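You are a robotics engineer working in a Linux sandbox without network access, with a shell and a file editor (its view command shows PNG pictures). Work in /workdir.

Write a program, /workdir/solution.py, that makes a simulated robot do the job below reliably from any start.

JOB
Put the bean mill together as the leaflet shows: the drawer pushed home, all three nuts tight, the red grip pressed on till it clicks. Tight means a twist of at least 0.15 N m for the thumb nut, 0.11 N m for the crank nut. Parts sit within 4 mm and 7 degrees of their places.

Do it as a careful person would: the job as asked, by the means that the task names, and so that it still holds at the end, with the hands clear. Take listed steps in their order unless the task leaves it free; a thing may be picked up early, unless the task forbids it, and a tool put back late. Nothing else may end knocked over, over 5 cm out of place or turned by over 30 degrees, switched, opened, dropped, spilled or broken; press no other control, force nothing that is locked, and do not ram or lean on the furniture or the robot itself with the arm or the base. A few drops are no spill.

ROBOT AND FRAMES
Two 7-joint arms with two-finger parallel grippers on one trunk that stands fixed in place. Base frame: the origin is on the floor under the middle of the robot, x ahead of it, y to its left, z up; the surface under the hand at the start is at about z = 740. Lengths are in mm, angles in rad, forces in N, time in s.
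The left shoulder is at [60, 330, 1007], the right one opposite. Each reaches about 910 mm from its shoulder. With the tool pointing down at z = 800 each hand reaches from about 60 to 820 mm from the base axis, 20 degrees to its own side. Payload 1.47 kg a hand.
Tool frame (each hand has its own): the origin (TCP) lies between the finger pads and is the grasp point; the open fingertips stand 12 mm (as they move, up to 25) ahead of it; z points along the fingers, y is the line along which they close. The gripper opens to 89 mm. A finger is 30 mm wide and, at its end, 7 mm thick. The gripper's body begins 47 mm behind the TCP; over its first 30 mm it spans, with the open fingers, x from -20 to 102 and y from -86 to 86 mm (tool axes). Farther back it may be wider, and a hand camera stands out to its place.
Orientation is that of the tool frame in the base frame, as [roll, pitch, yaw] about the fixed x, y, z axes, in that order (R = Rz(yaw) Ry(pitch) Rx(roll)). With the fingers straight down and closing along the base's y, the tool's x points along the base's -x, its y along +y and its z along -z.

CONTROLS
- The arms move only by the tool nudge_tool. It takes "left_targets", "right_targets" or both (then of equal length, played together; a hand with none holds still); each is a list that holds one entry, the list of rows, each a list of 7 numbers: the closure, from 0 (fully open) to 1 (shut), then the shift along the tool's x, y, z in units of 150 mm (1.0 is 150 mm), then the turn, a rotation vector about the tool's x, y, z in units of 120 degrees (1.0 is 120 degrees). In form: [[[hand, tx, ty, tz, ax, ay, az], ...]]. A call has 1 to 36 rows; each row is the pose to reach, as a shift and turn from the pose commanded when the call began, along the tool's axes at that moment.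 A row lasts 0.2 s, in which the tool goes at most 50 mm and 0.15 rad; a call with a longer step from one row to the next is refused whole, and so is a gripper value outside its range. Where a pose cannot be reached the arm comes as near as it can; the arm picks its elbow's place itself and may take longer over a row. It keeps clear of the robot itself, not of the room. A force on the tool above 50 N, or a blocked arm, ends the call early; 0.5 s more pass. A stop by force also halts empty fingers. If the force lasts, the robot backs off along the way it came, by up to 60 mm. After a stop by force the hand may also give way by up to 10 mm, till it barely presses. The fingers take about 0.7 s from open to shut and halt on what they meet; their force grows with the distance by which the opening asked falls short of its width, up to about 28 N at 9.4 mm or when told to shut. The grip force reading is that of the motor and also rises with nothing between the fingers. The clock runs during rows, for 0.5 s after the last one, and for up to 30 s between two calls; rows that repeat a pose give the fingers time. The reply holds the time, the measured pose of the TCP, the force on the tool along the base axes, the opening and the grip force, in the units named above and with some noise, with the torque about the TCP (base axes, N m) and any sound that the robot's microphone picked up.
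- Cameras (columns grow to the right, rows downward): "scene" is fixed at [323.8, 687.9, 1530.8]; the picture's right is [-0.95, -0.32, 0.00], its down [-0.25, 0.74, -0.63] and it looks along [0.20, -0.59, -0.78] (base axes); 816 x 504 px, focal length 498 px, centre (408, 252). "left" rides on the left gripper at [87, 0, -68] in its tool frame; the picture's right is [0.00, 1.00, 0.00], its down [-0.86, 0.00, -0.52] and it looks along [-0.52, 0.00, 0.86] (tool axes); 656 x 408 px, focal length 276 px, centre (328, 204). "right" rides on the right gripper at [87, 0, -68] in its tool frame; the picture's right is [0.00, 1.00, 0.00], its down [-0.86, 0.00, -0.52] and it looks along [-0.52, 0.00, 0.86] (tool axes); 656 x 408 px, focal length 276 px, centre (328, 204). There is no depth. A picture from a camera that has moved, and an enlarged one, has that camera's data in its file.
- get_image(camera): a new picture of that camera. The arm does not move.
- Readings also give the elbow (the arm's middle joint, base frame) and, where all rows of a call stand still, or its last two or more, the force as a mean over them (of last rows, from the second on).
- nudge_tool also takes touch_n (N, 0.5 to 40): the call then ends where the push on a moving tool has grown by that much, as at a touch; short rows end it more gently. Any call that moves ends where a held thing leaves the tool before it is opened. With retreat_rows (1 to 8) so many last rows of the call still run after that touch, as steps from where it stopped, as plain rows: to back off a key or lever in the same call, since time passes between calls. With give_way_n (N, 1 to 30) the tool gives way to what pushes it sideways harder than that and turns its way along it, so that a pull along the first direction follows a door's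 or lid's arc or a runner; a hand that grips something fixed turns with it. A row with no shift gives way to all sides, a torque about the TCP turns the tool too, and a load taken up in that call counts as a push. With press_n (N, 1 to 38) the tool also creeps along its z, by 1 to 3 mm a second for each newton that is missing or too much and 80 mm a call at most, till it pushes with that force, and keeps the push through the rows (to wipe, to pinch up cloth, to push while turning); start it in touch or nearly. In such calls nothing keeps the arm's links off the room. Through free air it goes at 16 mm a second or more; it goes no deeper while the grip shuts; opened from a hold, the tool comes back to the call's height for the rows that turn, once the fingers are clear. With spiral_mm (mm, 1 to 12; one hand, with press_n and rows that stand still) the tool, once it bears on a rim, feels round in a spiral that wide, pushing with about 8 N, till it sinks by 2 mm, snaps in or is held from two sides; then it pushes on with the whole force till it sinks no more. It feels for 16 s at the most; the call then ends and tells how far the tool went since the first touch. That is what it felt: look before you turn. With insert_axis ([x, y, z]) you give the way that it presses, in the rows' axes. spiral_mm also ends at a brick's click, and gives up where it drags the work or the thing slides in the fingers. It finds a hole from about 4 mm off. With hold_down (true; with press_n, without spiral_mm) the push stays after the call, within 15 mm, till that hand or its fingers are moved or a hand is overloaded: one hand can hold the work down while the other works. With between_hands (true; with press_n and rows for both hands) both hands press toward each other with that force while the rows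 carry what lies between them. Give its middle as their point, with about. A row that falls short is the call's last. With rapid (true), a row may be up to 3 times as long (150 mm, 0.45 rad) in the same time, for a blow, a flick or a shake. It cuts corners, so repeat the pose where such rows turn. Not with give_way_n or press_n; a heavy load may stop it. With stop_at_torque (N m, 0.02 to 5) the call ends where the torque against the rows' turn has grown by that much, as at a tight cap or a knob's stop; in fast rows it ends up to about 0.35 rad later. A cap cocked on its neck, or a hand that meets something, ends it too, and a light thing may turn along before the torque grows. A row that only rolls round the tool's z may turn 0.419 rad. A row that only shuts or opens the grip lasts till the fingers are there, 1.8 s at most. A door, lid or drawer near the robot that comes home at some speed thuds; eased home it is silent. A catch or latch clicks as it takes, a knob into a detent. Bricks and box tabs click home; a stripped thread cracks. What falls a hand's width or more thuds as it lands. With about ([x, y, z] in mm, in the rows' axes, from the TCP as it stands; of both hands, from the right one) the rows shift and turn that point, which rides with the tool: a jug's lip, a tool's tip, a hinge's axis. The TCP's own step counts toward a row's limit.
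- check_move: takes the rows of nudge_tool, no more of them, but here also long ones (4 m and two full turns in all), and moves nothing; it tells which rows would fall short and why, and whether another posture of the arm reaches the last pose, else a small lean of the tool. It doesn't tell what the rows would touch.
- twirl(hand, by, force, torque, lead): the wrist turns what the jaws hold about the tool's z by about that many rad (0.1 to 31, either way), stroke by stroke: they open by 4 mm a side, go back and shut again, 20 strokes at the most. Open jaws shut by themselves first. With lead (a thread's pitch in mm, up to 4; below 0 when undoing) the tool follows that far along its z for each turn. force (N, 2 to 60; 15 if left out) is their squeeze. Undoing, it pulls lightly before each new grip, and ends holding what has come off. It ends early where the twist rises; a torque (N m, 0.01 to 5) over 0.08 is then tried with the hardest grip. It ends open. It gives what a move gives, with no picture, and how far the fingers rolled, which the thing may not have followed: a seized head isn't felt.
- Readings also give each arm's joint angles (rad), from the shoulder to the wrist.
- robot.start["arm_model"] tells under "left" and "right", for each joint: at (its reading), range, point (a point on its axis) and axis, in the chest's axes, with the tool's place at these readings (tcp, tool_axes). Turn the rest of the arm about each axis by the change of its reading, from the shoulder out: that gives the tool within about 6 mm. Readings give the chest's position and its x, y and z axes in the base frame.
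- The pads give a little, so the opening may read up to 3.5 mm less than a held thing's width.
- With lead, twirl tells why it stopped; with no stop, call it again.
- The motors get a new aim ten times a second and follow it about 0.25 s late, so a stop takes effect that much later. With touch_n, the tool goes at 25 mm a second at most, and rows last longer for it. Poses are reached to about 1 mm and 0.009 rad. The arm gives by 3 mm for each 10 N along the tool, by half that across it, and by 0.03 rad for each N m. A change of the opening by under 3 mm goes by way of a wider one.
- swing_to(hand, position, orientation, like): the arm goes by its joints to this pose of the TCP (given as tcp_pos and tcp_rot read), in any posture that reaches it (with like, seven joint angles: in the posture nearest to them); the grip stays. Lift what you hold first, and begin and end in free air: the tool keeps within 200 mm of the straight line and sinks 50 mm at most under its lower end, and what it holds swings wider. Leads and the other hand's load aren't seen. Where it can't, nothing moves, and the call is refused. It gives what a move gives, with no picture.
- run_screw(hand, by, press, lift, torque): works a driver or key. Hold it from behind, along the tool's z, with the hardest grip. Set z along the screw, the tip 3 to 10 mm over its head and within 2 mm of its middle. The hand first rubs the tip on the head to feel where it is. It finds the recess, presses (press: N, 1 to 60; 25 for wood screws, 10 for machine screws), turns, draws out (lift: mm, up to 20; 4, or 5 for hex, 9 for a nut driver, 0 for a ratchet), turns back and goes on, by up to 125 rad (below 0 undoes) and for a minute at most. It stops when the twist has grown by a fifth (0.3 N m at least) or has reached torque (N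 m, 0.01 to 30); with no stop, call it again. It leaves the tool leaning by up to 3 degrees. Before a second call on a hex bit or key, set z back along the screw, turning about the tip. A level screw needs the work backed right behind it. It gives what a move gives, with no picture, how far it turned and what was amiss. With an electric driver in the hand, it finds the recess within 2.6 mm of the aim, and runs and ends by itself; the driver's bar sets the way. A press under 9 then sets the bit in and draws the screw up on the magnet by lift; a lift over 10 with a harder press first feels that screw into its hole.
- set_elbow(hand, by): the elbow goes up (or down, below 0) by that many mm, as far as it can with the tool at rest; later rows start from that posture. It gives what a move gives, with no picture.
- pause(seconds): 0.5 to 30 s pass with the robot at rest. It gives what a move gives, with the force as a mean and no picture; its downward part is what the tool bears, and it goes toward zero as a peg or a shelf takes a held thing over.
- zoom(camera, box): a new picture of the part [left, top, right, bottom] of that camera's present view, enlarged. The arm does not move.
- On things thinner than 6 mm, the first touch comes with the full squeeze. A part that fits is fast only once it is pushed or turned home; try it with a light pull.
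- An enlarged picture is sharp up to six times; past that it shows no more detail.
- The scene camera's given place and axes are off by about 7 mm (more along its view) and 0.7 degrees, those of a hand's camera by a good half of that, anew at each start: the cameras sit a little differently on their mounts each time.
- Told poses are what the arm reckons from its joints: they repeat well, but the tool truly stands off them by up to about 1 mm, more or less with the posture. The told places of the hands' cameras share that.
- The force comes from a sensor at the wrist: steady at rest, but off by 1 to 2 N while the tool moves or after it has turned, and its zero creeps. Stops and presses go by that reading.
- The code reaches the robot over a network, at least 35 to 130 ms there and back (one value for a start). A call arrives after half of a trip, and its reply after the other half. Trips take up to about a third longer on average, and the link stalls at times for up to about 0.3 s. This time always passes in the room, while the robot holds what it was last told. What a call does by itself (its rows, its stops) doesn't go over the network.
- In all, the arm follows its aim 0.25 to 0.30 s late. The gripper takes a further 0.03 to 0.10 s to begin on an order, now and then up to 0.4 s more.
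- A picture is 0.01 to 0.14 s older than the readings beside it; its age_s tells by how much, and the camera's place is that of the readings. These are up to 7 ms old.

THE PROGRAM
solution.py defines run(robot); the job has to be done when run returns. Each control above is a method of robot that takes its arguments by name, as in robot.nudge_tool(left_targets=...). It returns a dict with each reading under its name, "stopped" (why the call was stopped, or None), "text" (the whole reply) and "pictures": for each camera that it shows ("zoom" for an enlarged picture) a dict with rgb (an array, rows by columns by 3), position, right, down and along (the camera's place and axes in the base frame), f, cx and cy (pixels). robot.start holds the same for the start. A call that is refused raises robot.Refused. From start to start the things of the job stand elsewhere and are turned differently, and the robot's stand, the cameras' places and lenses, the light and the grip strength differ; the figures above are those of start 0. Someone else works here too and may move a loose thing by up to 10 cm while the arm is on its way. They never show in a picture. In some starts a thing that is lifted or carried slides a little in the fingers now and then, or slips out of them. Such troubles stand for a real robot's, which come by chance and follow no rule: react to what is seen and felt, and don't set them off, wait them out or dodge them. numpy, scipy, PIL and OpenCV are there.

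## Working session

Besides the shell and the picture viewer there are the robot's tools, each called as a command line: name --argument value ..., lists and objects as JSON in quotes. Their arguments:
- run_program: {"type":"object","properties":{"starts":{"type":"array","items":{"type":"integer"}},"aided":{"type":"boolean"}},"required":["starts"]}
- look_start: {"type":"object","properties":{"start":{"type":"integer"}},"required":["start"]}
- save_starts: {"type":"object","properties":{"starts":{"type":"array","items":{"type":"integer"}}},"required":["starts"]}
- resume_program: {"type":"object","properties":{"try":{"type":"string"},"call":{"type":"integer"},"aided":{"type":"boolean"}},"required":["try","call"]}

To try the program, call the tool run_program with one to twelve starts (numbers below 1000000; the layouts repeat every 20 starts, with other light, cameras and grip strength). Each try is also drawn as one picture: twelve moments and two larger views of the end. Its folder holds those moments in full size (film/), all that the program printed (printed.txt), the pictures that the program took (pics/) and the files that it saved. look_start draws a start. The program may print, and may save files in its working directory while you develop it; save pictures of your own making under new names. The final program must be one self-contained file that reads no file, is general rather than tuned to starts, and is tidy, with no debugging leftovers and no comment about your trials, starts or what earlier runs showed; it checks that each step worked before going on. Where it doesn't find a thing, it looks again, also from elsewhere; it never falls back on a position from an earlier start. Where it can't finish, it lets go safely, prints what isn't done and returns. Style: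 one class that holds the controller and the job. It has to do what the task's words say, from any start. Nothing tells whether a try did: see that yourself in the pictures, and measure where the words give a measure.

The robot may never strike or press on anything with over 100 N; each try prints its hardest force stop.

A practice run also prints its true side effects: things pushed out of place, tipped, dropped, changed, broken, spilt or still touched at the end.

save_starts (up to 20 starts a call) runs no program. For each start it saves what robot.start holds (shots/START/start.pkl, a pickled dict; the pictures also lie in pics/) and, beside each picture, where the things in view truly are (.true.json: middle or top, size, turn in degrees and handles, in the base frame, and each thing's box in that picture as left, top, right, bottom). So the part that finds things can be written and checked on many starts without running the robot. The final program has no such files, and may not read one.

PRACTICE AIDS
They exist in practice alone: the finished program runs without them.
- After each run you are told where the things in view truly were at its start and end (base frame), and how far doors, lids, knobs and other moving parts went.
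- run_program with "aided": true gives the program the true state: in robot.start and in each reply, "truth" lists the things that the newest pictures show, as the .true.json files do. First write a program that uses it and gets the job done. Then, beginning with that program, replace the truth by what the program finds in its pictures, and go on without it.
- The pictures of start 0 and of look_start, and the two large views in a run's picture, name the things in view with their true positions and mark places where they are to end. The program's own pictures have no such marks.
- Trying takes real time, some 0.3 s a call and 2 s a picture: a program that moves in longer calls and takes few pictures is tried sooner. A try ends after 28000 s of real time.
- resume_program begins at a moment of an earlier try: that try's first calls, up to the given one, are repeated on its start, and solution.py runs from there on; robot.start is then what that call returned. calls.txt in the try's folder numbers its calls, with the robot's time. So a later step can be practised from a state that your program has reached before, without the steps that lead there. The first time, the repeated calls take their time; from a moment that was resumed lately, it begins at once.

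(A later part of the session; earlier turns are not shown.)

View /workdir/start0/pics/000_scene.png

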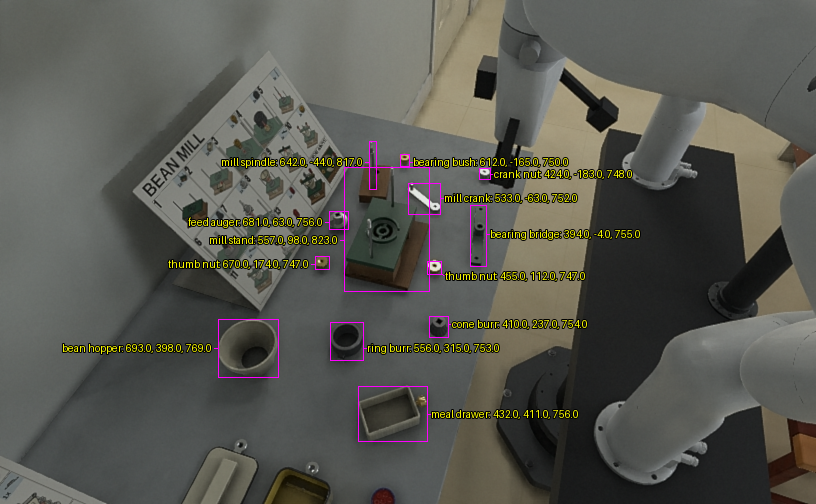

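```bash
cd /workdir && ls; ls runs; ls runs/018_61 | head -40; cat dev/lib.py dev/lg.sh dev/sf.py dev/t21.py dev/ed.py; cat dev/dry.py; cat dev/none.py
```

```text
__pycache__
build.sh
dev
pics
resume.sh
runs
shots
solution.py
src
start0
002_start1
003_start1
004_start1
005_start1
006_start1
007_start1
008_start1
009_start1
009_start2
010_start12
011_start12
012_start12
013_start12
014_start12
015_start20
015_start22
015_start24
015_start25
015_start26
015_start27
015_start28
015_start29
015_start34
015_start36
015_start38
015_start39
016_start6
017_start40
017_start46
017_start52
017_start58
018_start60
018_start61
018_start62
018_start63
018_start64
018_start65
018_start66
018_start67
018_start68
018_start69
018_start70
018_start71
import glob,sys,pickle,time,json
sys.path.insert(0,'/workdir/dev')
for _f in sorted(glob.glob('/workdir/src/[a-y]_*.py')):
    pass
exec(compile(''.join(open(f).read() for f in sorted(glob.glob('/workdir/src/[a-y]_*.py'))),'/workdir/solution.py','exec'))
from mont import mont
np.set_printoptions(suppress=True,linewidth=200,precision=2)
def corr(x): return at(*x[:3])@turn(*x[3:6])
def rgb_of(v):
    M=np.array([[1/3,1,.5],[1/3,-1,.5],[1/3,0,-1]])
    return np.clip(np.exp(v.channels@np.linalg.inv(M))-12,0,255)
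def draw(v,things,others=(),crop=None,gam=.6):
    im=(255*(rgb_of(v)[...,::-1]/255.)**gam).astype(np.uint8).copy();P=[]
    for form,pose in things:
        for _,(p,t) in sighted(form,pose,[v]): P.append(project(v,carry(pose,p)))
    P=np.vstack(P) if P else np.zeros((0,2))
    if crop and len(P):
        c=(P.min(0)+P.max(0))/2;s=crop/((P.max(0)-P.min(0)).max()*1.2+10)
        A=np.array([[s,0,crop/2-s*c[0]],[0,s,crop/2-s*c[1]]]);im=cv2.warpAffine(im,A,(crop,crop),flags=cv2.INTER_CUBIC);P=P*s+A[:,2]
    elif crop: im=cv2.resize(im,(crop,crop*408//656))
    for u,w in P: cv2.circle(im,(int(u*16),int(w*16)),14,(255,0,255),-1,cv2.LINE_AA,4)
    return im[::-1,::-1].copy()
def show(p): return f"{p[:3,3].round(2)} yaw {np.degrees(yaw_of(p)):.1f} lean {np.degrees(lean_of(p)):.1f}"
NAMES={'mill stand':('stand',(0,10)),'meal drawer':('drawer',(0,9.5)),'bearing bush':('bush',(0,0)),'mill spindle':('spindle',(0,0)),'cone burr':('cone burr',(0,0)),'ring burr':('ring burr',(0,0)),'feed auger':('auger',(0,0)),'bean hopper':('hopper',(0,0)),'bearing bridge':('bridge',(0,0)),'mill crank':('crank',(-37,0)),'thumb nut':('thumb nut',(0,0)),'crank nut':('crank nut',(0,0)),'crank grip':('grip',(0,0)),'spindle block':('block',(-24,0))}
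def true_pose(t):
    n,o=NAMES[t['name']];return n,at(*t['centre'][:2],t['foot_top_z'][0],np.radians(t['yaw']))@at(*o)
def load_pic(run,n):
    f=glob.glob(f'{run}/pics/{n:03d}_*.png')[0];p=json.load(open(f[:-4]+'.json'));p['rgb']=cv2.imread(f)[...,::-1];return p
def load_log(run):
    log,truth=pickle.load(open(run+'/log.pkl','rb'))
    F=[f for f in sorted(glob.glob(run+'/pics/*.png')) if '/000_' not in f]
    assert len(F)==len(log),(len(F),len(log))
    for e,f in zip(log,F): e['n']=int(f.split('/')[-1][:3])
    return log,truth
exec(open('/workdir/dev/devtail.py').read().split('LOG=[]')[0])
def load_run(run):
    views,fits,truth=pickle.load(open(run+'/log.pkl','rb'))[:3]
    F=[f for f in sorted(glob.glob(run+'/pics/*.png'),key=lambda f:int(f.split('/')[-1].split('_')[0])) if '/000_' not in f]
    F=F[len(F)-len(views):]
    def view(e):
        f=F[e['number']-1];p=json.load(open(f[:-4]+'.json'));p['rgb']=cv2.imread(f)[...,::-1]
        assert length(np.array(p['position'])-carry(e['tool'],(87,0,-68)))<25
        v=make_view(p,e['correction']);v.tool=e['tool'];v.hand=e['hand'];v.number=e['number']
        v.covers=[body(finger_shape(e['width']),e['tool'])]+[body(SHAPES[n],q) for n,q in e['things'] if n in SHAPES];return v
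    return {e['number']:e for e in views},view,fits,truth
#!/bin/bash
# lg.sh run from to : log lines between two patterns
awk "/$2/,/$3/" /workdir/runs/$1/log.txt | grep -v -e ' settle ' -e genexpr -e SAVED | sed -e 's/  */ /g' -e 's/stopped in row \([0-9]*\) ([a-z]* hand):/r\1/' -e 's/truetilt/tt/' -e 's/touch_n/tn/' -e 's/\[ /[/g' -e 's/ \]/]/g' | cut -c1-${4:-210}
# sf.py run:pic[:c] ... draw the (last) fit made on these pictures
exec(open('/workdir/dev/lib.py').read())
ims=[];R={}
for a in sys.argv[1:]:
    run,n,*o=a.split(':');n=int(n)
    run=glob.glob(f'/workdir/runs/{run.split("_")[0]}_start{run.split("_")[1]}')[0]
    if run not in R: R[run]=load_run(run)
    V,view,fits,truth=R[run];v=view(V[n]);F=[f for f in fits if n in f['pics']]
    im=draw(v,[(SHAPES[f['name']],f['pose']) for f in F[-1:]] if 'n' not in o else [])
    cv2.putText(im,a,(5,20),0,.6,(0,0,255),2);ims.append(im)
c=3 if len(ims)>4 else 2
while len(ims)%c: ims.append(ims[0]*0)
im=np.vstack([np.hstack(ims[i:i+c]) for i in range(0,len(ims),c)])
if c==3: im=cv2.resize(im,None,fx=.78,fy=.78,interpolation=cv2.INTER_AREA)
cv2.imwrite('/tmp/a.png',im)
exec(open('/workdir/dev/lib.py').read())
def err(name,pose,e):
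    T=[t for t in e['truth'] or [] if t['name'] in NAMES and NAMES[t['name']][0]==name]
    if not T: return ''
    t=min(T,key=lambda t:length(t['centre']-pose[:3,3]))
    mid=carry(pose,(*-np.array(NAMES[t['name']][1]),SHAPES[name].height/2))
    return f"{((mid-t['centre'])@e['tool'][:3,:3]).round(1)} lean {np.degrees(lean_of(pose)):.0f}/{t['tilt']}"
for run in sys.argv[1:]:
  V,view,fits,truth=load_run('runs/'+run)
  for f0,f in zip(fits,fits[1:]):
    if not f['held']: continue
    e=V[f['pics'][0]];v=view(e);form=SHAPES[f['name']];tool=e['tool']
    if f0['where']=='take_hold':
        p=fit(form,f['before'],[v],(1,1,0,0,0,.05*bool(form.symmetry)),1.0);g=inverse(tool)@p
        s,q=in_fingers(form,p,v,tool,0);seem=inverse(p)@q;d,r=difference(p,q)
        print(run,f['name'],f['pics'],'REF %.2f'%s,err(f['name'],p,e),'seem',(d@tool[:3,:3]).round(1),np.degrees(r@tool[:3,:3]).round(1));n=0
    else:
        t0=time.time();b=tool@g@seem;s,q=in_fingers(form,b,v,tool,.45);s0=agreement(form,b,[v],.3);d,r=difference(b,q);slid=s0<s-.07
        if slid: g=inverse(tool)@q@inverse(seem)
        n+=1
        if n<3 or slid: print('    ',f['pics'],'%.2f %.2f'%(s0,s),'SLID' if slid else '',(d@tool[:3,:3]).round(1),np.degrees(r@tool[:3,:3]).round(1),'ERR',err(f['name'],tool@g,e),'%.1fs'%(time.time()-t0))
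def sub(p,a,b):
    p='/workdir/'+p;s=open(p).read();assert s.count(a)==1,(p,a,s.count(a));open(p,'w').write(s.replace(a,b))
from lib import *
import traceback,lib
lib.in_fingers=lambda f,g,*a:(1,g)
class Dry(BeanMill):
    notes=None
    def call(self,control,**a):
        r=dict(stopped=None,text='click')
        if control=='swing_to': h=a['hand'];r[h+'_tcp_pos']=a['position'];r[h+'_tcp_rot']=a['orientation']
        if control=='twirl':
            r['fingers rolled']=a['by'];r['stopped']='torque' if a['by']>=30 and 'tighten' in self.now else None
            g=cKDTree(self.cloud([t for t in self.things if t.fitted or t.name=='stand'])).query(SWEEP+self.tool(a['hand'])[:3,3]-(0,0,25))[0].min()
            if g<25: self.notes.append(f'SWEEP{g:.0f}')
        if control=='nudge_tool':
            h='left' if 'left_targets' in a else 'right';rows=np.array(a[h+'_targets'][0]);T=self.tool(h)
            P=[T@at(*w[1:4]*150)@turn(*w[4:]*np.radians(120)) for w in rows]
            for p,q in zip([T]+P,P):
                d,s=difference(p,q);assert length(d)<=50 and (length(s)<=.15 or length(np.cross(s,p[:3,2]))<1e-3),(d,s)
            assert 1<=len(rows)<=36
            r[h+'_tcp_pos']=P[-1][:3,3];r[h+'_tcp_rot']=Rotation.from_matrix(P[-1][:3,:3]).as_euler('xyz')
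            w=FULLY_OPEN*(1-rows[-1,0]);r[h+'_gripper_width']=w if w>0 else self.w
            J,sl=postures(self.arms[h],P);r[h+'_joint angles']=J[-1];self.t+=.2*len(rows)+.6
            if self.now!='unfold the arms':
                if sl.min()<-.12: self.notes.append(f'\n [{self.now[-10:]} {h[0]} {sys._getframe(3).f_code.co_name}<{sys._getframe(4).f_code.co_name} slack{sl.min():.2f} n{(sl<-.12).sum()} k{sl.argmin()}/{len(P)} {P[sl.argmin()][:3,3].round()} z{P[sl.argmin()][:2,2].round(1)} {J[sl.argmin()].round(1)}]')
                c=self.cloud([t for t in self.things if t.name==self.target]);g=min(hand_gap(p,r[h+'_gripper_width'],c) for p in P[::2]+P[-1:])
                if g<3 and 'touch_n' not in a and len(rows)>2 and sys._getframe(4).f_code.co_name!='let_go': self.notes.append(f'[{self.now[-10:]} gap{g:.0f}]')
        self.state.update(r);self.sounds+=r['text']
        for hand,load in self.held.items():
            if load: load.pose=self.tool(hand)@load.grasp
        return r
    def take_hold(self,p,plan):
        h,g=plan.hand,plan.grasp;self.w=plan.hold.width
        self.target=p.name;self.notes.append(f'{p.name[:2]+p.name[-1]}:{h[0]}'+(f'{np.arcsin(g[2,0]):.2f}' if g[2,2]>-.99 else ''));super().take_hold(p,plan)
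    def set_aside(self,p,*a): q=p.pose;r=super().set_aside(p,*a);self.notes.append(f'ASIDE{length(p.pose[:2,3]-q[:2,3]):.0f}');return r
    def look(self,*a): return None
    def refit(self,*a,**k): return True
    def look_at_load(self,h): return False
    def calibrate(self,h): return True
    def recognise(self,v):
        for n,p in self.layout:
            if n in self.missing(): self.add(n,p)
        S=self.thing('stand').pose
        if 'leaflet' in self.missing(): self.add('leaflet',at(S[0,3]+270,S[1,3],740,-PI/2))
    def persist(self,action,*a):
        self.now=[s[0] for s in self.steps() if s[1:]==(action,*a)][0] if action!=self.withdraw else 'withdraw'
        try: action(*a)
        except RuntimeError as e: self.notes.append(f'<<FAIL {e}>>');return False
        return True
    def report(self,t): pass
if __name__=='__main__':
  L=pickle.load(open('layouts.pkl','rb'))
  for s in eval(sys.argv[1]):
    r=SimpleNamespace(start=pickle.load(open(f'../shots/{s}/start.pkl','rb')));m=Dry(r);m.layout=L[s];m.notes=[];m.t=0;m.target='';t0=time.time()
    try: m.assemble()
    except Exception: m.notes.append(traceback.format_exc()[-700:])
    N=[n for k,n in enumerate(m.notes) if not k or n!=m.notes[k-1]]
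    print(s,f'{m.t:.0f}s cpu{time.time()-t0:.0f}',' '.join(N),flush=True)
ls: cannot access 'runs/018_61': No such file or directory
```

```bash
cd /workdir; ls runs/018_start61 | head -50; for s in 60 61 62 63 64 65 66 67 68 69 70 71; do echo "== $s"; cat runs/018_start$s/printed.txt | cut -c1-130| head -14; done
```

```text
calls.txt
film
film.png
log.pkl
log.txt
pics
printed.txt
solution.py
state102.pkl
state124.pkl
state146.pkl
state165.pkl
state185.pkl
state205.pkl
state227.pkl
state247.pkl
state267.pkl
state278.pkl
state289.pkl
state299.pkl
state319.pkl
state340.pkl
state360.pkl
state39.pkl
state390.pkl
state53.pkl
state73.pkl
state81.pkl
== 60
t192 k6 Trouble: the ring burr is turned otherwise than it seemed.
t312 k6 Trouble: the ring burr does not go down to its place.
t412 k6 Trouble: the ring burr does not go down to its place.
t513 k6 Trouble: the ring burr does not go down to its place.
t607 k6 Trouble: the ring burr does not go down to its place.
t624 k8 Not done: put on the ring burr; put on the spindle; put on the cone burr; put on the auger
== 61
t100 k2 Trouble: the fingers did not close on the crank nut.
t1172 k22 The bean mill is assembled.
== 62
t129 k3 Trouble: the drawer slipped out of the fingers.
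t203 k3 Trouble: the drawer does not go into its slot.
t207 k3 Trouble: the stand is not where it was.
t210 k3 Trouble: the stand is not where it was.
t213 k3 Trouble: the stand is not where it was.
t237 k5 Not done: put in the drawer; push the drawer home; put on the bush; put on the ring burr; 
== 63
t417 k10 Trouble: the hopper does not go down to its place.
t1149 k20 Trouble: the right hand did not get where it was sent.
t1152 k20 Trouble: the right hand did not get where it was sent.
t1154 k20 Trouble: the right hand did not get where it was sent.
t1156 k20 Trouble: the right hand did not get where it was sent.
t1159 k20 Trouble: the right hand did not get where it was sent.
t1176 k22 Not done: press on the grip
== 64
t255 k8 Trouble: the fingers did not close on the cone burr.
t462 k13 Trouble: the thumb nut slipped out of the fingers.
t908 k15 Trouble: the thumb nut does not come tight.
t1161 k15 Trouble: the thumb nut does not come tight.
t1411 k15 Trouble: the thumb nut does not come tight.
t1660 k15 Trouble: the thumb nut does not come tight.
t1912 k15 Trouble: the thumb nut does not come tight.
t1918 k17 Not done: tighten the second thumb nut; tighten the first thumb nut; put on the crank; put
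== 65
t209 k6 Trouble: the ring burr is turned otherwise than it seemed.
t1291 k22 The bean mill is assembled.
== 66
t198 k5 Trouble: the bush is not seen in the fingers.
ok_at_load(hand)
    ~~~~~~~~~~~~~~~~~^^^^^^
  File "solution.py", line 1668, in look_at_load
    part=self.held[hand];before=part.pose;slid=super().look_at_load(hand);self.tell(part,[D.last],before,'SLID' if slid else 'same
                                               ~~~~~~~~~~~~~~~~~~~~^^^^^^
  File "solution.py", line 1164, in look_at_load
    view, before = self.look(hand, points_of(part), 12), part.pose @ part.seeming
                                                                     ^^^^^^^^^^^^
AttributeError: 'types.SimpleNamespace' object has no attribute 'seeming'

== 67
t175 k6 Trouble: the ring burr is turned otherwise than it seemed.
t269 k8 Trouble: the cone burr slipped out of the fingers.
t544 k12 Trouble: the thumb nut slipped out of the fingers.
t572 k12 Trouble: the thumb nut is not where it was.
t598 k12 Trouble: the thumb nut is not where it was.
t624 k12 Trouble: the thumb nut is not where it was.
t650 k12 Trouble: the thumb nut is not where it was.
t656 k14 Not done: put on the first thumb nut; put on the second thumb nut; run the first thumb nut
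== 68
t457 k8 Trouble: no cone burr is to be found.
t540 k8 Trouble: no cone burr is to be found.
t624 k8 Trouble: no cone burr is to be found.
t708 k8 Trouble: no cone burr is to be found.
t791 k8 Trouble: no cone burr is to be found.
t797 k10 Not done: put on the cone burr; put on the auger; put on the hopper; put on the bridge; pu
== 69
t90 k3 Trouble: the drawer is not where it was.
t469 k10 Trouble: the hopper does not go down to its place.
t607 k11 Trouble: the bridge does not sit in its place.
t686 k11 Trouble: no bridge is to be found.
t772 k11 Trouble: no bridge is to be found.
t856 k11 Trouble: no bridge is to be found.
t937 k11 Trouble: no bridge is to be found.
t945 k13 Not done: put on the bridge; put on the first thumb nut; put on the second thumb nut; run 
== 70
t105 k3 Trouble: something lies in front of the slot.
t111 k3 Trouble: something lies in front of the slot.
t118 k3 Trouble: something lies in front of the slot.
t124 k3 Trouble: something lies in front of the slot.
t130 k3 Trouble: something lies in front of the slot.
t148 k5 Not done: put in the drawer; push the drawer home; put on the bush; put on the ring burr; 
== 71
t95 k2 Trouble: the bridge is not where it was.
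t1220 k22 The bean mill is assembled.
```

```bash
cd /workdir && grep -n -e ' found' runs/018_start68/log.txt | head -20; echo; dev/lg.sh 018_start66 'STEP 5' 'Traceback' 230 | head -50; echo; dev/lg.sh 018_start61 'STEP 2' 'Trouble' 230 | tail -12; echo; dev/lg.sh 018_start64 'STEP 8' 'Trouble' 230 | tail -12
```

```text
20: found leaflet [725.1  52.6 740. ] yaw -89.8 lean 0.0
21: found stand [401.9  18.8 740. ] yaw 81.1 lean 0.0
22: found hopper [600.1 344.5 740. ] yaw -4.2 lean 0.0
23: found block [555.4 -72.6 740. ] yaw -96.2 lean 0.0
24: found spindle [555.4 -72.6 744. ] yaw -96.2 lean 0.0
25: found bridge [ 354.1 -172.3  740. ] yaw 172.9 lean 0.0
26: found drawer [363.  165.8 740. ] yaw 99.2 lean 0.0
27: found auger [496.2 226.8 740. ] yaw 41.1 lean 0.0
28: found grip [552.5  17.9 740. ] yaw 0.0 lean 0.0
29: found bush [290.9 -16.8 740. ] yaw 0.0 lean 0.0
30: found thumb nut [ 430.  -261.3  740. ] yaw 0.0 lean 0.0
31: found thumb nut [ 332.8 -321.1  740. ] yaw 0.0 lean 0.0
32: found crank [ 662.4 -199.9  740. ] yaw -25.5 lean 0.0
33: found crank nut [284.9 -97.8 740. ] yaw 0.0 lean 0.0
56: found ring burr [487.5 329.1 740. ] yaw 173.4 lean 0.0
223:!! Trouble: no cone burr is to be found.
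251:!! Trouble: no cone burr is to be found.
279:!! Trouble: no cone burr is to be found.
307:!! Trouble: no cone burr is to be found.
335:!! Trouble: no cone burr is to be found.

=== STEP 5 stack bush real 441
 plan bush left cost 4.3 tilt -0.00
 #92 t192 travel l [530.4 44.5 878.3] w35.8 F[1. 2.1 0.1] J[0.1 0.4 0.5 1.8 -0.2 1. -0.] e1259 
 #93 t194 travel l [482.4 31.5 816.2] w35.8 F[0.7 2.4 -0.1] J[0.2 0.4 0.4 2. -0.2 0.8 0.8] e1260 
 fit bush in take_hold pics [34] ok 0.52 moved [1.8 1.4 0.] [0. 0. 0.] -> [484.6 33.4 740.] yaw 0.0 lean 0.0 ERR [-0.4 0.4 0.5] yaw 0 tt 0
 #95 t195 take_hold l [485.1 33.1 791.9] w35.8 F[0.9 2.5 0.1] 
 #96 t196 take_hold l [484.3 34.1 778.4] w35.8 F[0. 0. 0.1] tn=6 
 #97 t198 open_to l [484.6 34.2 778.4] w22.1 F[0.2 -0.2 0.1] 
 fit bush in pick_up pics [35] FAILED 0.00 moved [0. 0. 0.] [0. 0. 0.] -> [484.6 34.1 740.] yaw -0.0 lean 0.0 ERR [-0.4 0.1 -0.5] yaw 0 tt 0
!! Trouble: the bush is not seen in the fingers.
 #99 t199 free_hands l [484.3 34.1 788.4] w22.1 F[0.2 0. -0.4] 
 #100 t202 travel l [500.7 115.6 898.5] w22.1 F[0.1 -0.1 -0.3] J[0. 0.2 0.5 2.1 -0.1 0.9 -0.2] e1289 
 fit stand in measure_stand pics [36] ok 0.51 moved [-0.9 0.1 0.] [0. 0. -0.1] -> [554.8 71.9 740.3] yaw 95.9 lean 0.4 ERR [0.1 0.7 0.4] yaw -0 tt 0
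 #103 t205 travel l [553.9 71.4 863.9] w22.1 F[0. -0.3 -0.3] J[0.1 0.4 0.5 1.8 -0.2 0.9 -0.] e1253 
 fit stand in aim pics [37, 38] ok 0.63 moved [-0.1 0. -0.3] [0. 0. -0.] -> [554.7 71.9 740.] yaw 95.9 lean 0.4 ERR [0.1 0.7 0.1] yaw -0 tt 0
Traceback (most recent call last):

 #383 t1153 press_grip r [562.6 43.3 941.1] w24.4 F[-1. -3.7 21.7] press_n=22 
 #384 t1156 press_grip r [563. 43.3 940.9] w24.4 F[-1.2 -4.4 27.6] press_n=28 
 #385 t1158 press_grip r [558.1 42.7 942.1] w24.4 F[0.3 2.1 0.7] press_n=1 
 #386 t1161 press_grip r [558.3 43.4 943.2] w24.4 F[-0.3 0.6 -1.] tn=3 r9 TOUCH 
 #387 t1163 press_grip r [558.7 43. 941.7] w24.4 F[-0.5 0.9 0.8] tn=5 r7 TOUCH 
 #388 t1164 open_to r [558.2 42.4 941.7] w33.9 F[-0.2 0.2 0.1] 
 #389 t1165 let_go r [558.4 42.8 986.3] w33.9 F[0.2 0. 0.3] 
 fit grip in check_seated pics [134] ok 0.46 moved [0.5 0.1 0.1] [0. 0. 0.] -> [558.7 42.9 917.2] yaw 36.5 lean 0.0 ERR [0.7 1.9 1.2] yaw -0 tt 2
=== STEP 21 withdraw real 2232
 #391 t1167 free_hands r [558.4 42.5 996.4] w33.9 F[0. 0.5 0.2] 
 #392 t1172 travel r [349.1 -440. 1078.5] w33.9 F[-0.4 0.7 0.3] J[-0.3 -0.6 -0.1 2.2 -0. 1.5 -0.3] e1281 
!! The bean mill is assembled.

=== STEP 8 stack cone burr real 520
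 plan cone burr left cost 0.9 tilt -0.00
 #141 t251 travel l [421.9 230.4 823.8] w36.0 F[-0.2 -0.2 -0.2] J[-1.8 0.1 2. 2.6 -0.2 0.6 -0.4] e1301 
 fit cone burr in take_hold pics [52] ok 0.61 moved [-1.4 0.7 0.] [0. 0. -4.] -> [419.9 231. 740.] yaw 24.8 lean 0.0 ERR [-1.1 0. 0.] yaw 1 tt 0
 #143 t252 take_hold l [420. 231.9 798.5] w36.0 F[-0.2 -0.2 -0.2] 
 #144 t254 take_hold l [419.8 230. 783.6] w36.0 F[0. -0.2 -0.3] tn=6 
 #145 t255 open_to l [420.1 230.2 783.8] w0.0 F[-0.2 0. -0.1] 
!! Trouble: the fingers did not close on the cone burr.
```

View /workdir/runs/018_start65/film.png

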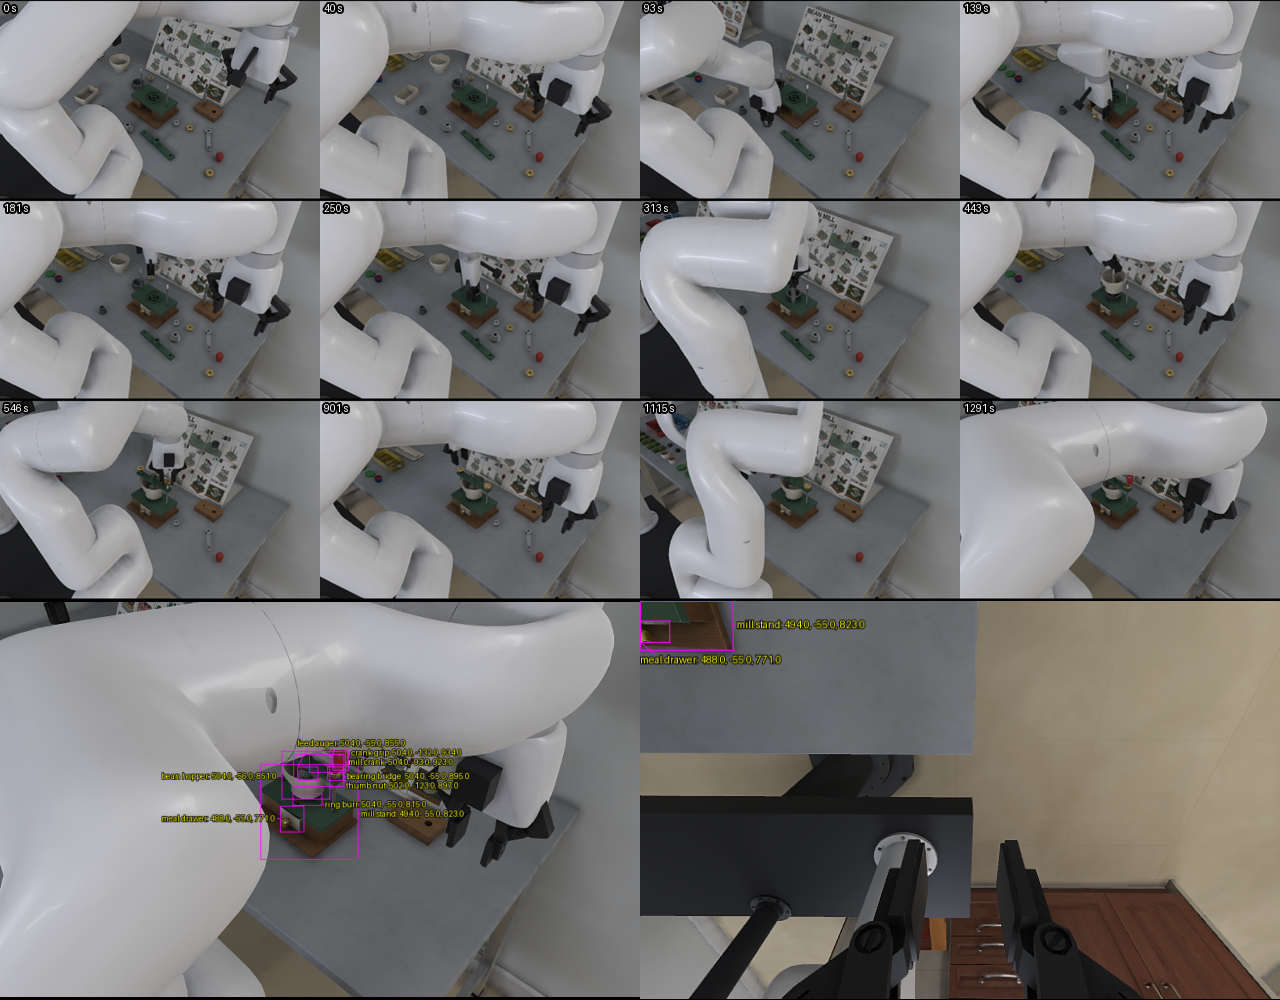

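```bash
cd /workdir && dev/lg.sh 018_start63 'STEP 20' 'Trouble' 260 | head -20; echo; dev/lg.sh 018_start67 'STEP 10' 'STEP 12' 200 | grep -v -e hover | head -70
```

```text
=== STEP 20 put_on_grip real 2226
 plan grip right cost 0.8 tilt -0.00
 #417 t1136 travel l [351.7 441.5 1079.3] w88.8 F[-0.2 -0.2 -0.2] J[-0.4 -0.6 0. 2.2 0. 1.5 -0.4] e1283 
 #418 t1140 travel r [434.8 -240.2 830.4] w39.2 F[0.5 0.1 -0.1] J[-0.7 0.8 1.3 2. 2.2 -1.1 -2.3] e1198 
 fit grip in take_hold pics [141] ok 0.52 moved [-0.9 -0.2 0.] [0. 0. 0.] -> [432.7 -241.4 740.] yaw 0.0 lean 0.0 ERR [-0.3 -0.4 0.] yaw -0 tt 0
 #420 t1141 take_hold r [432.4 -241.4 804.3] w39.2 F[0.1 0.3 -0.2] 
 #421 t1143 take_hold r [432.8 -242.2 777.2] w39.2 F[-0.1 0.2 -0.3] tn=6 
 #422 t1144 open_to r [432.8 -242.2 777.3] w24.3 F[0. 0. 0.1] 
 fit grip in pick_up pics [142] ok 0.50 moved [0.1 -0.1 0.] [-0. 0. -0.] -> [433. -242.3 740.] yaw 0.0 lean 0.0 ERR [-0. -0.3 -0.] yaw -0 tt 0
 #424 t1146 pick_up r [432.5 -241.9 807.7] w24.3 F[0. -0.2 -0.6] 
 #425 t1149 travel r [488.6 -23.4 994.] w24.3 F[0. -0.1 -0.1] J[0.4 1. 0.7 0.6 2.6 -1.7 -3.] e1144 
!! Trouble: the right hand did not get where it was sent.

=== STEP 10 stack hopper real 631
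 plan hopper left cost 4.5 tilt 0.55
 #196 t364 travel r [350.6 -439.2 1078.1] w29.7 F[0. 0.3 -0.2] J[-1. -0.7 0.4 2.2 0.3 1.5 -0.7] e1269 
 #197 t368 travel l [497.2 281.3 859.] w20.3 F[0.3 -1.2 0.2] J[0.3 -0.1 -0. 2.7 1. -0. -1.] e1303 
 fit hopper in take_hold pics [74] ok 0.57 moved [1.2 0.1 0.] [0. 0. -0.] -> [495.5 236. 740.] yaw 2.1 lean 0.0 ERR [-0.5 0. 0.] yaw 0 tt 0
 #199 t370 take_hold l [498.1 281. 832.7] w20.3 F[0.1 -1.4 0.2] 
 #200 t371 take_hold l [499.4 280.5 813.5] w20.3 F[0.2 -0.1 0.1] tn=6 
 #201 t373 open_to l [499.1 280.8 812.5] w5.2 F[0.1 0.2 0.2] 
 fit hopper in pick_up pics [75] ok 0.24 moved [-0.8 -2.5 0.] [0. 0. -0.] -> [494.7 233.3 740.] yaw 2.1 lean 0.0 ERR [0.7 -1.7 -3.] yaw 0 tt 5
 #203 t374 pick_up l [498.6 280.9 842.9] w5.2 F[0.1 0.2 -1.2] 
 #204 t378 travel l [414.3 139.5 1033.] w5.2 F[0.3 0. -1.9] J[0.3 -0.6 0.1 2.5 0.5 0.8 -1.] e1282 
 fit stand in measure_stand pics [76] ok 0.52 moved [1.2 0.4 0.] [0. 0. -0.] -> [412.8 51.3 740.3] yaw -90.0 lean 0.0 ERR [-0.2 1.3 0.3] yaw -0 tt 0
 #207 t381 travel l [450.3 79.7 1032.7] w5.2 F[0.1 0.4 -1.9] J[0.3 -0.4 0.2 2.4 0.5 0.7 -0.9] e1299 
 fit spindle in measure_spindle pics [77, 78] ok 0.40 moved [0.1 0.1 0.1] [0. 0.1 0.1] -> [413. 51.4 790.6] yaw 2.5 lean 0.4 ERR [0.2 1. 0.1] yaw 0 tt 0
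 fit spindle in measure_spindle pics [77, 78] ok 0.40 moved [0. 0. 0.] [0. -0. -0.] -> [413.1 51.4 790.6] yaw 2.5 lean 0.4 ERR [0.2 1. 0.1] yaw 0 tt 0
 fit hopper in aim pics [79] same 0.27 moved [0.4 0.1 -0.] [0. 0. -0.] -> [412.6 50.9 960.3] yaw -45.2 lean 0.2 ERR [-0.4 -1.1 -2.7] yaw 0 tt 5
 #213 t396 lower l [451. 80.7 920.9] w5.2 F[-0.1 0. -0.9] tn=4 
 #214 t400 lower l [450.1 80.6 897.9] w5.2 F[0.2 -0.1 -1.6] tn=4 r17 TOUCH 
 #215 t401 open_to l [450.2 80.6 898.] w14.7 F[-0.2 0.1 -0.3] 
 #216 t404 let_go l [450.1 81.3 1039.3] w14.7 F[0.2 0.2 -0.4] 
 fit hopper in check_seated pics [80] ok 0.65 moved [-0.3 0.9 1.] [0. 0. -0.] -> [412.5 52.2 823.3] yaw -45.0 lean 0.0 ERR [-0.5 0.2 1.3] yaw -0 tt 0
=== STEP 11 stack bridge real 702
 plan bridge left cost 1.3 tilt -0.00
 #218 t408 travel l [249. 14.3 825.5] w36.0 F[-0.6 1.2 0.2] J[0.2 -0.1 0.9 2.6 0.2 0.6 0.5] e1302 
 fit bridge in take_hold pics [81] ok 0.51 moved [2.4 1.2 0.] [0. 0. 0.] -> [252.5 16.1 740.] yaw 141.5 lean 0.0 ERR [0.5 0.1 0.] yaw 1 tt 0
 #220 t410 take_hold l [252.7 16. 800.6] w36.0 F[-0.5 1.4 0.3] 
 #221 t411 take_hold l [252.6 16.3 782.] w36.0 F[0.1 -0.3 0.] tn=6 
 #222 t412 open_to l [252.6 16.1 782.2] w21.7 F[-0.2 -0.9 0.8] 
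 fit bridge in pick_up pics [82] ok 0.45 moved [-0.2 0. 0.] [-0. 0. -0.] -> [252.3 16.3 740.] yaw 141.5 lean 0.0 ERR [0.3 0.3 0.] yaw 0 tt 0
 #224 t414 pick_up l [252.7 16.6 811.5] w21.7 F[0. -0.3 -2.3] 
 #225 t418 travel l [396.4 118.7 1002.1] w21.7 F[0.1 0.5 -3.] J[0.2 -0.3 0.4 2.2 0.1 1.2 -0.8] e1302 
 fit stand in measure_stand pics [83] ok 0.52 moved [0.3 -0.4 -0.] [0. 0. 0.1] -> [413.1 50.9 740.3] yaw -89.9 lean 0.0 ERR [0.1 0.9 0.3] yaw 0 tt 0
 #228 t420 travel l [412.6 49. 1002.2] w21.7 F[0.3 0.4 -2.5] J[0.2 -0.1 0.5 2. 0. 1.2 -0.7] e1303 
 fit spindle in measure_spindle pics [84, 85] ok 0.36 moved [0.1 -0.1 0.] [-0.1 -0.1 -0.2] -> [413.5 51. 790.6] yaw 2.3 lean 0.3 ERR [0.5 0.6 0.1] yaw 0 tt 0
 fit spindle in measure_spindle pics [84, 85] ok 0.36 moved [0. -0. 0.] [-0. -0. -0.4] -> [413.6 50.9 790.6] yaw 1.9 lean 0.3 ERR [0.6 0.6 0.1] yaw -0 tt 0
 fit bridge in aim pics [86] SLID 0.41 moved [0.7 -0. -0.2] [0.1 0. 1.5] -> [413.2 49.5 959.9] yaw 91.5 lean 0.3 ERR [0.2 0.4 -0.1] yaw -1 tt 0
 #233 t434 lower l [413.2 50.3 926.3] w21.7 F[1.5 -1.5 -2.6] tn=4 r32 TOUCH 
 #234 t436 lower l [412.8 50.9 931.2] w21.7 F[0.2 -0.1 -2.7] 
 fit bridge in lower pics [87] SLID 0.40 moved [-0.7 0.2 0.2] [1.8 0.4 0.5] -> [412.6 51.3 889.1] yaw 90.3 lean 2.0 ERR [-0.2 -0.1 0.1] yaw -1 tt 2
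 #239 t442 lower l [412.5 52.1 926.] w21.7 F[0.6 0.1 -2.2] tn=4 r4 TOUCH 
 #240 t443 lower l [412.5 52.2 930.8] w21.7 F[0.1 0. -2.6] 
 fit bridge in lower pics [88] same 0.33 moved [0.2 -0.2 -0.1] [-0. 0. 0.] -> [413.1 51.1 888.6] yaw 90.1 lean 0.1 ERR [0.1 1.1 0.6] yaw -1 tt 4
 #243 t447 lower l [412.8 52.1 925.9] w21.7 F[0.9 0.2 -1.8] tn=4 r4 TOUCH 
 #244 t448 lower l [412.8 52.5 930.] w21.7 F[1. 2.8 -3.8] 
 fit bridge in lower pics [89] same 0.33 moved [-0.1 -0.1 -0.1] [-0. 0. 0.] -> [413. 51.2 887.7] yaw 90.1 lean 0.3 ERR [0.1 0.2 -0.3] yaw -1 tt 5
 #251 t457 lower l [412.9 51.1 928.1] w21.7 F[0.1 0.9 -2.5] tn=4 r3 TOUCH 
 #252 t458 lower l [412.9 51.3 933.4] w21.7 F[0.1 -0.1 -2.5] 
 fit bridge in lower pics [90] same 0.35 moved [0.1 0. 0.] [-0. 0. 0.] -> [413.4 50. 891.1] yaw 90.1 lean 0.2 ERR [0.4 0. 0.1] yaw -1 tt 3
 #259 t466 lower l [413.4 49.7 931.] w21.7 F[-0.4 -0.2 -1.3] tn=4 r3 TOUCH 
 #260 t467 lower l [413.2 50. 935.5] w21.7 F[0. -0.1 -1.8] 
 fit bridge in lower pics [91] same 0.35 moved [-0. 0.1 0.] [-0. -0. 0.] -> [413.5 49.1 893.2] yaw 90.0 lean 0.5 ERR [0.6 0. 0.2] yaw -1 tt 0
 #267 t476 lower l [413.4 49.3 936.2] w21.7 F[-0.5 0.9 -1.6] tn=4 r2 TOUCH 
 #268 t477 lower l [413.3 49.4 940.7] w21.7 F[0.1 0.2 -2.2] 
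 fit bridge in lower pics [92] SLID 0.40 moved [-0.2 0.6 0.] [-0.2 -0. 0.5] -> [413.6 49.1 898.4] yaw 90.5 lean 0.3 ERR [0.6 0.1 0.4] yaw -0 tt 0
 #272 t482 lower l [413.7 49.6 930.6] w21.7 F[-0.2 0.2 -2.] tn=4 r6 TOUCH 
 #273 t483 lower l [413.7 49.6 935.7] w21.7 F[-0.1 0.1 -2.1] 
 fit bridge in lower pics [93] same 0.41 moved [-0.1 -0.1 -0.] [0. 0. 0.] -> [413.9 49.2 893.4] yaw 90.0 lean 0.3 ERR [-0.1 0.2 0.4] yaw 0 tt 0
 #280 t492 lower l [412.8 52.5 932.5] w21.7 F[0.6 -3.7 -2.] tn=4 r3 TOUCH 
 #281 t492 lower l [412.6 52.9 936.7] w21.7 F[2.1 -6.5 -4.2] 
 fit bridge in lower pics [94] SLID 0.38 moved [0.5 -0.1 -0.] [-0.9 -0.2 0.6] -> [413.3 51.9 894.4] yaw 90.6 lean 1.4 ERR [0.3 1.2 -0.6] yaw -0 tt 2
 #288 t501 lower l [411.8 52. 930.8] w21.7 F[2.1 -3. -2.9] tn=4 r5 TOUCH 
 #289 t502 lower l [411.8 52.3 934.9] w21.7 F[3.5 -1.8 -3.6] 
 fit bridge in lower pics [95] same 0.34 moved [-0.2 -0.3 -0.1] [-0. 0. 0.] -> [412.3 52.2 892.4] yaw 90.0 lean 0.2 ERR [0.3 1.2 0.4] yaw 0 tt 2
 #295 t510 lower l [411.8 51. 930.8] w21.7 F[2.8 0.2 -2.4] tn=4 r4 TOUCH 
 #296 t511 lower l [411.4 51. 934.9] w21.7 F[5.5 0.2 -3.9] 
 fit bridge in lower pics [96] same 0.35 moved [-0.2 0. 0.] [-0. -0. -0.] -> [411.8 50.5 892.5] yaw 90.5 lean 0.5 ERR [-0.2 0.6 0.5] yaw 0 tt 2
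 #301 t518 lower l [412.1 49.7 931.] w21.7 F[1.4 0.2 -1.9] tn=4 r4 TOUCH 
 #302 t519 lower l [411.7 50.4 934.8] w21.7 F[2.6 1. -3.3] 
 fit bridge in lower pics [97] same 0.31 moved [-0.3 -0.2 -0.1] [-0. -0. 0.] -> [411.6 50. 892.3] yaw 90.9 lean 0.1 ERR [-0.3 1. -0.7] yaw 1 tt 2
 #305 t523 lower l [411.5 49.9 930.9] w21.7 F[1.4 -0.1 -2.4] tn=4 r4 TOUCH 
```

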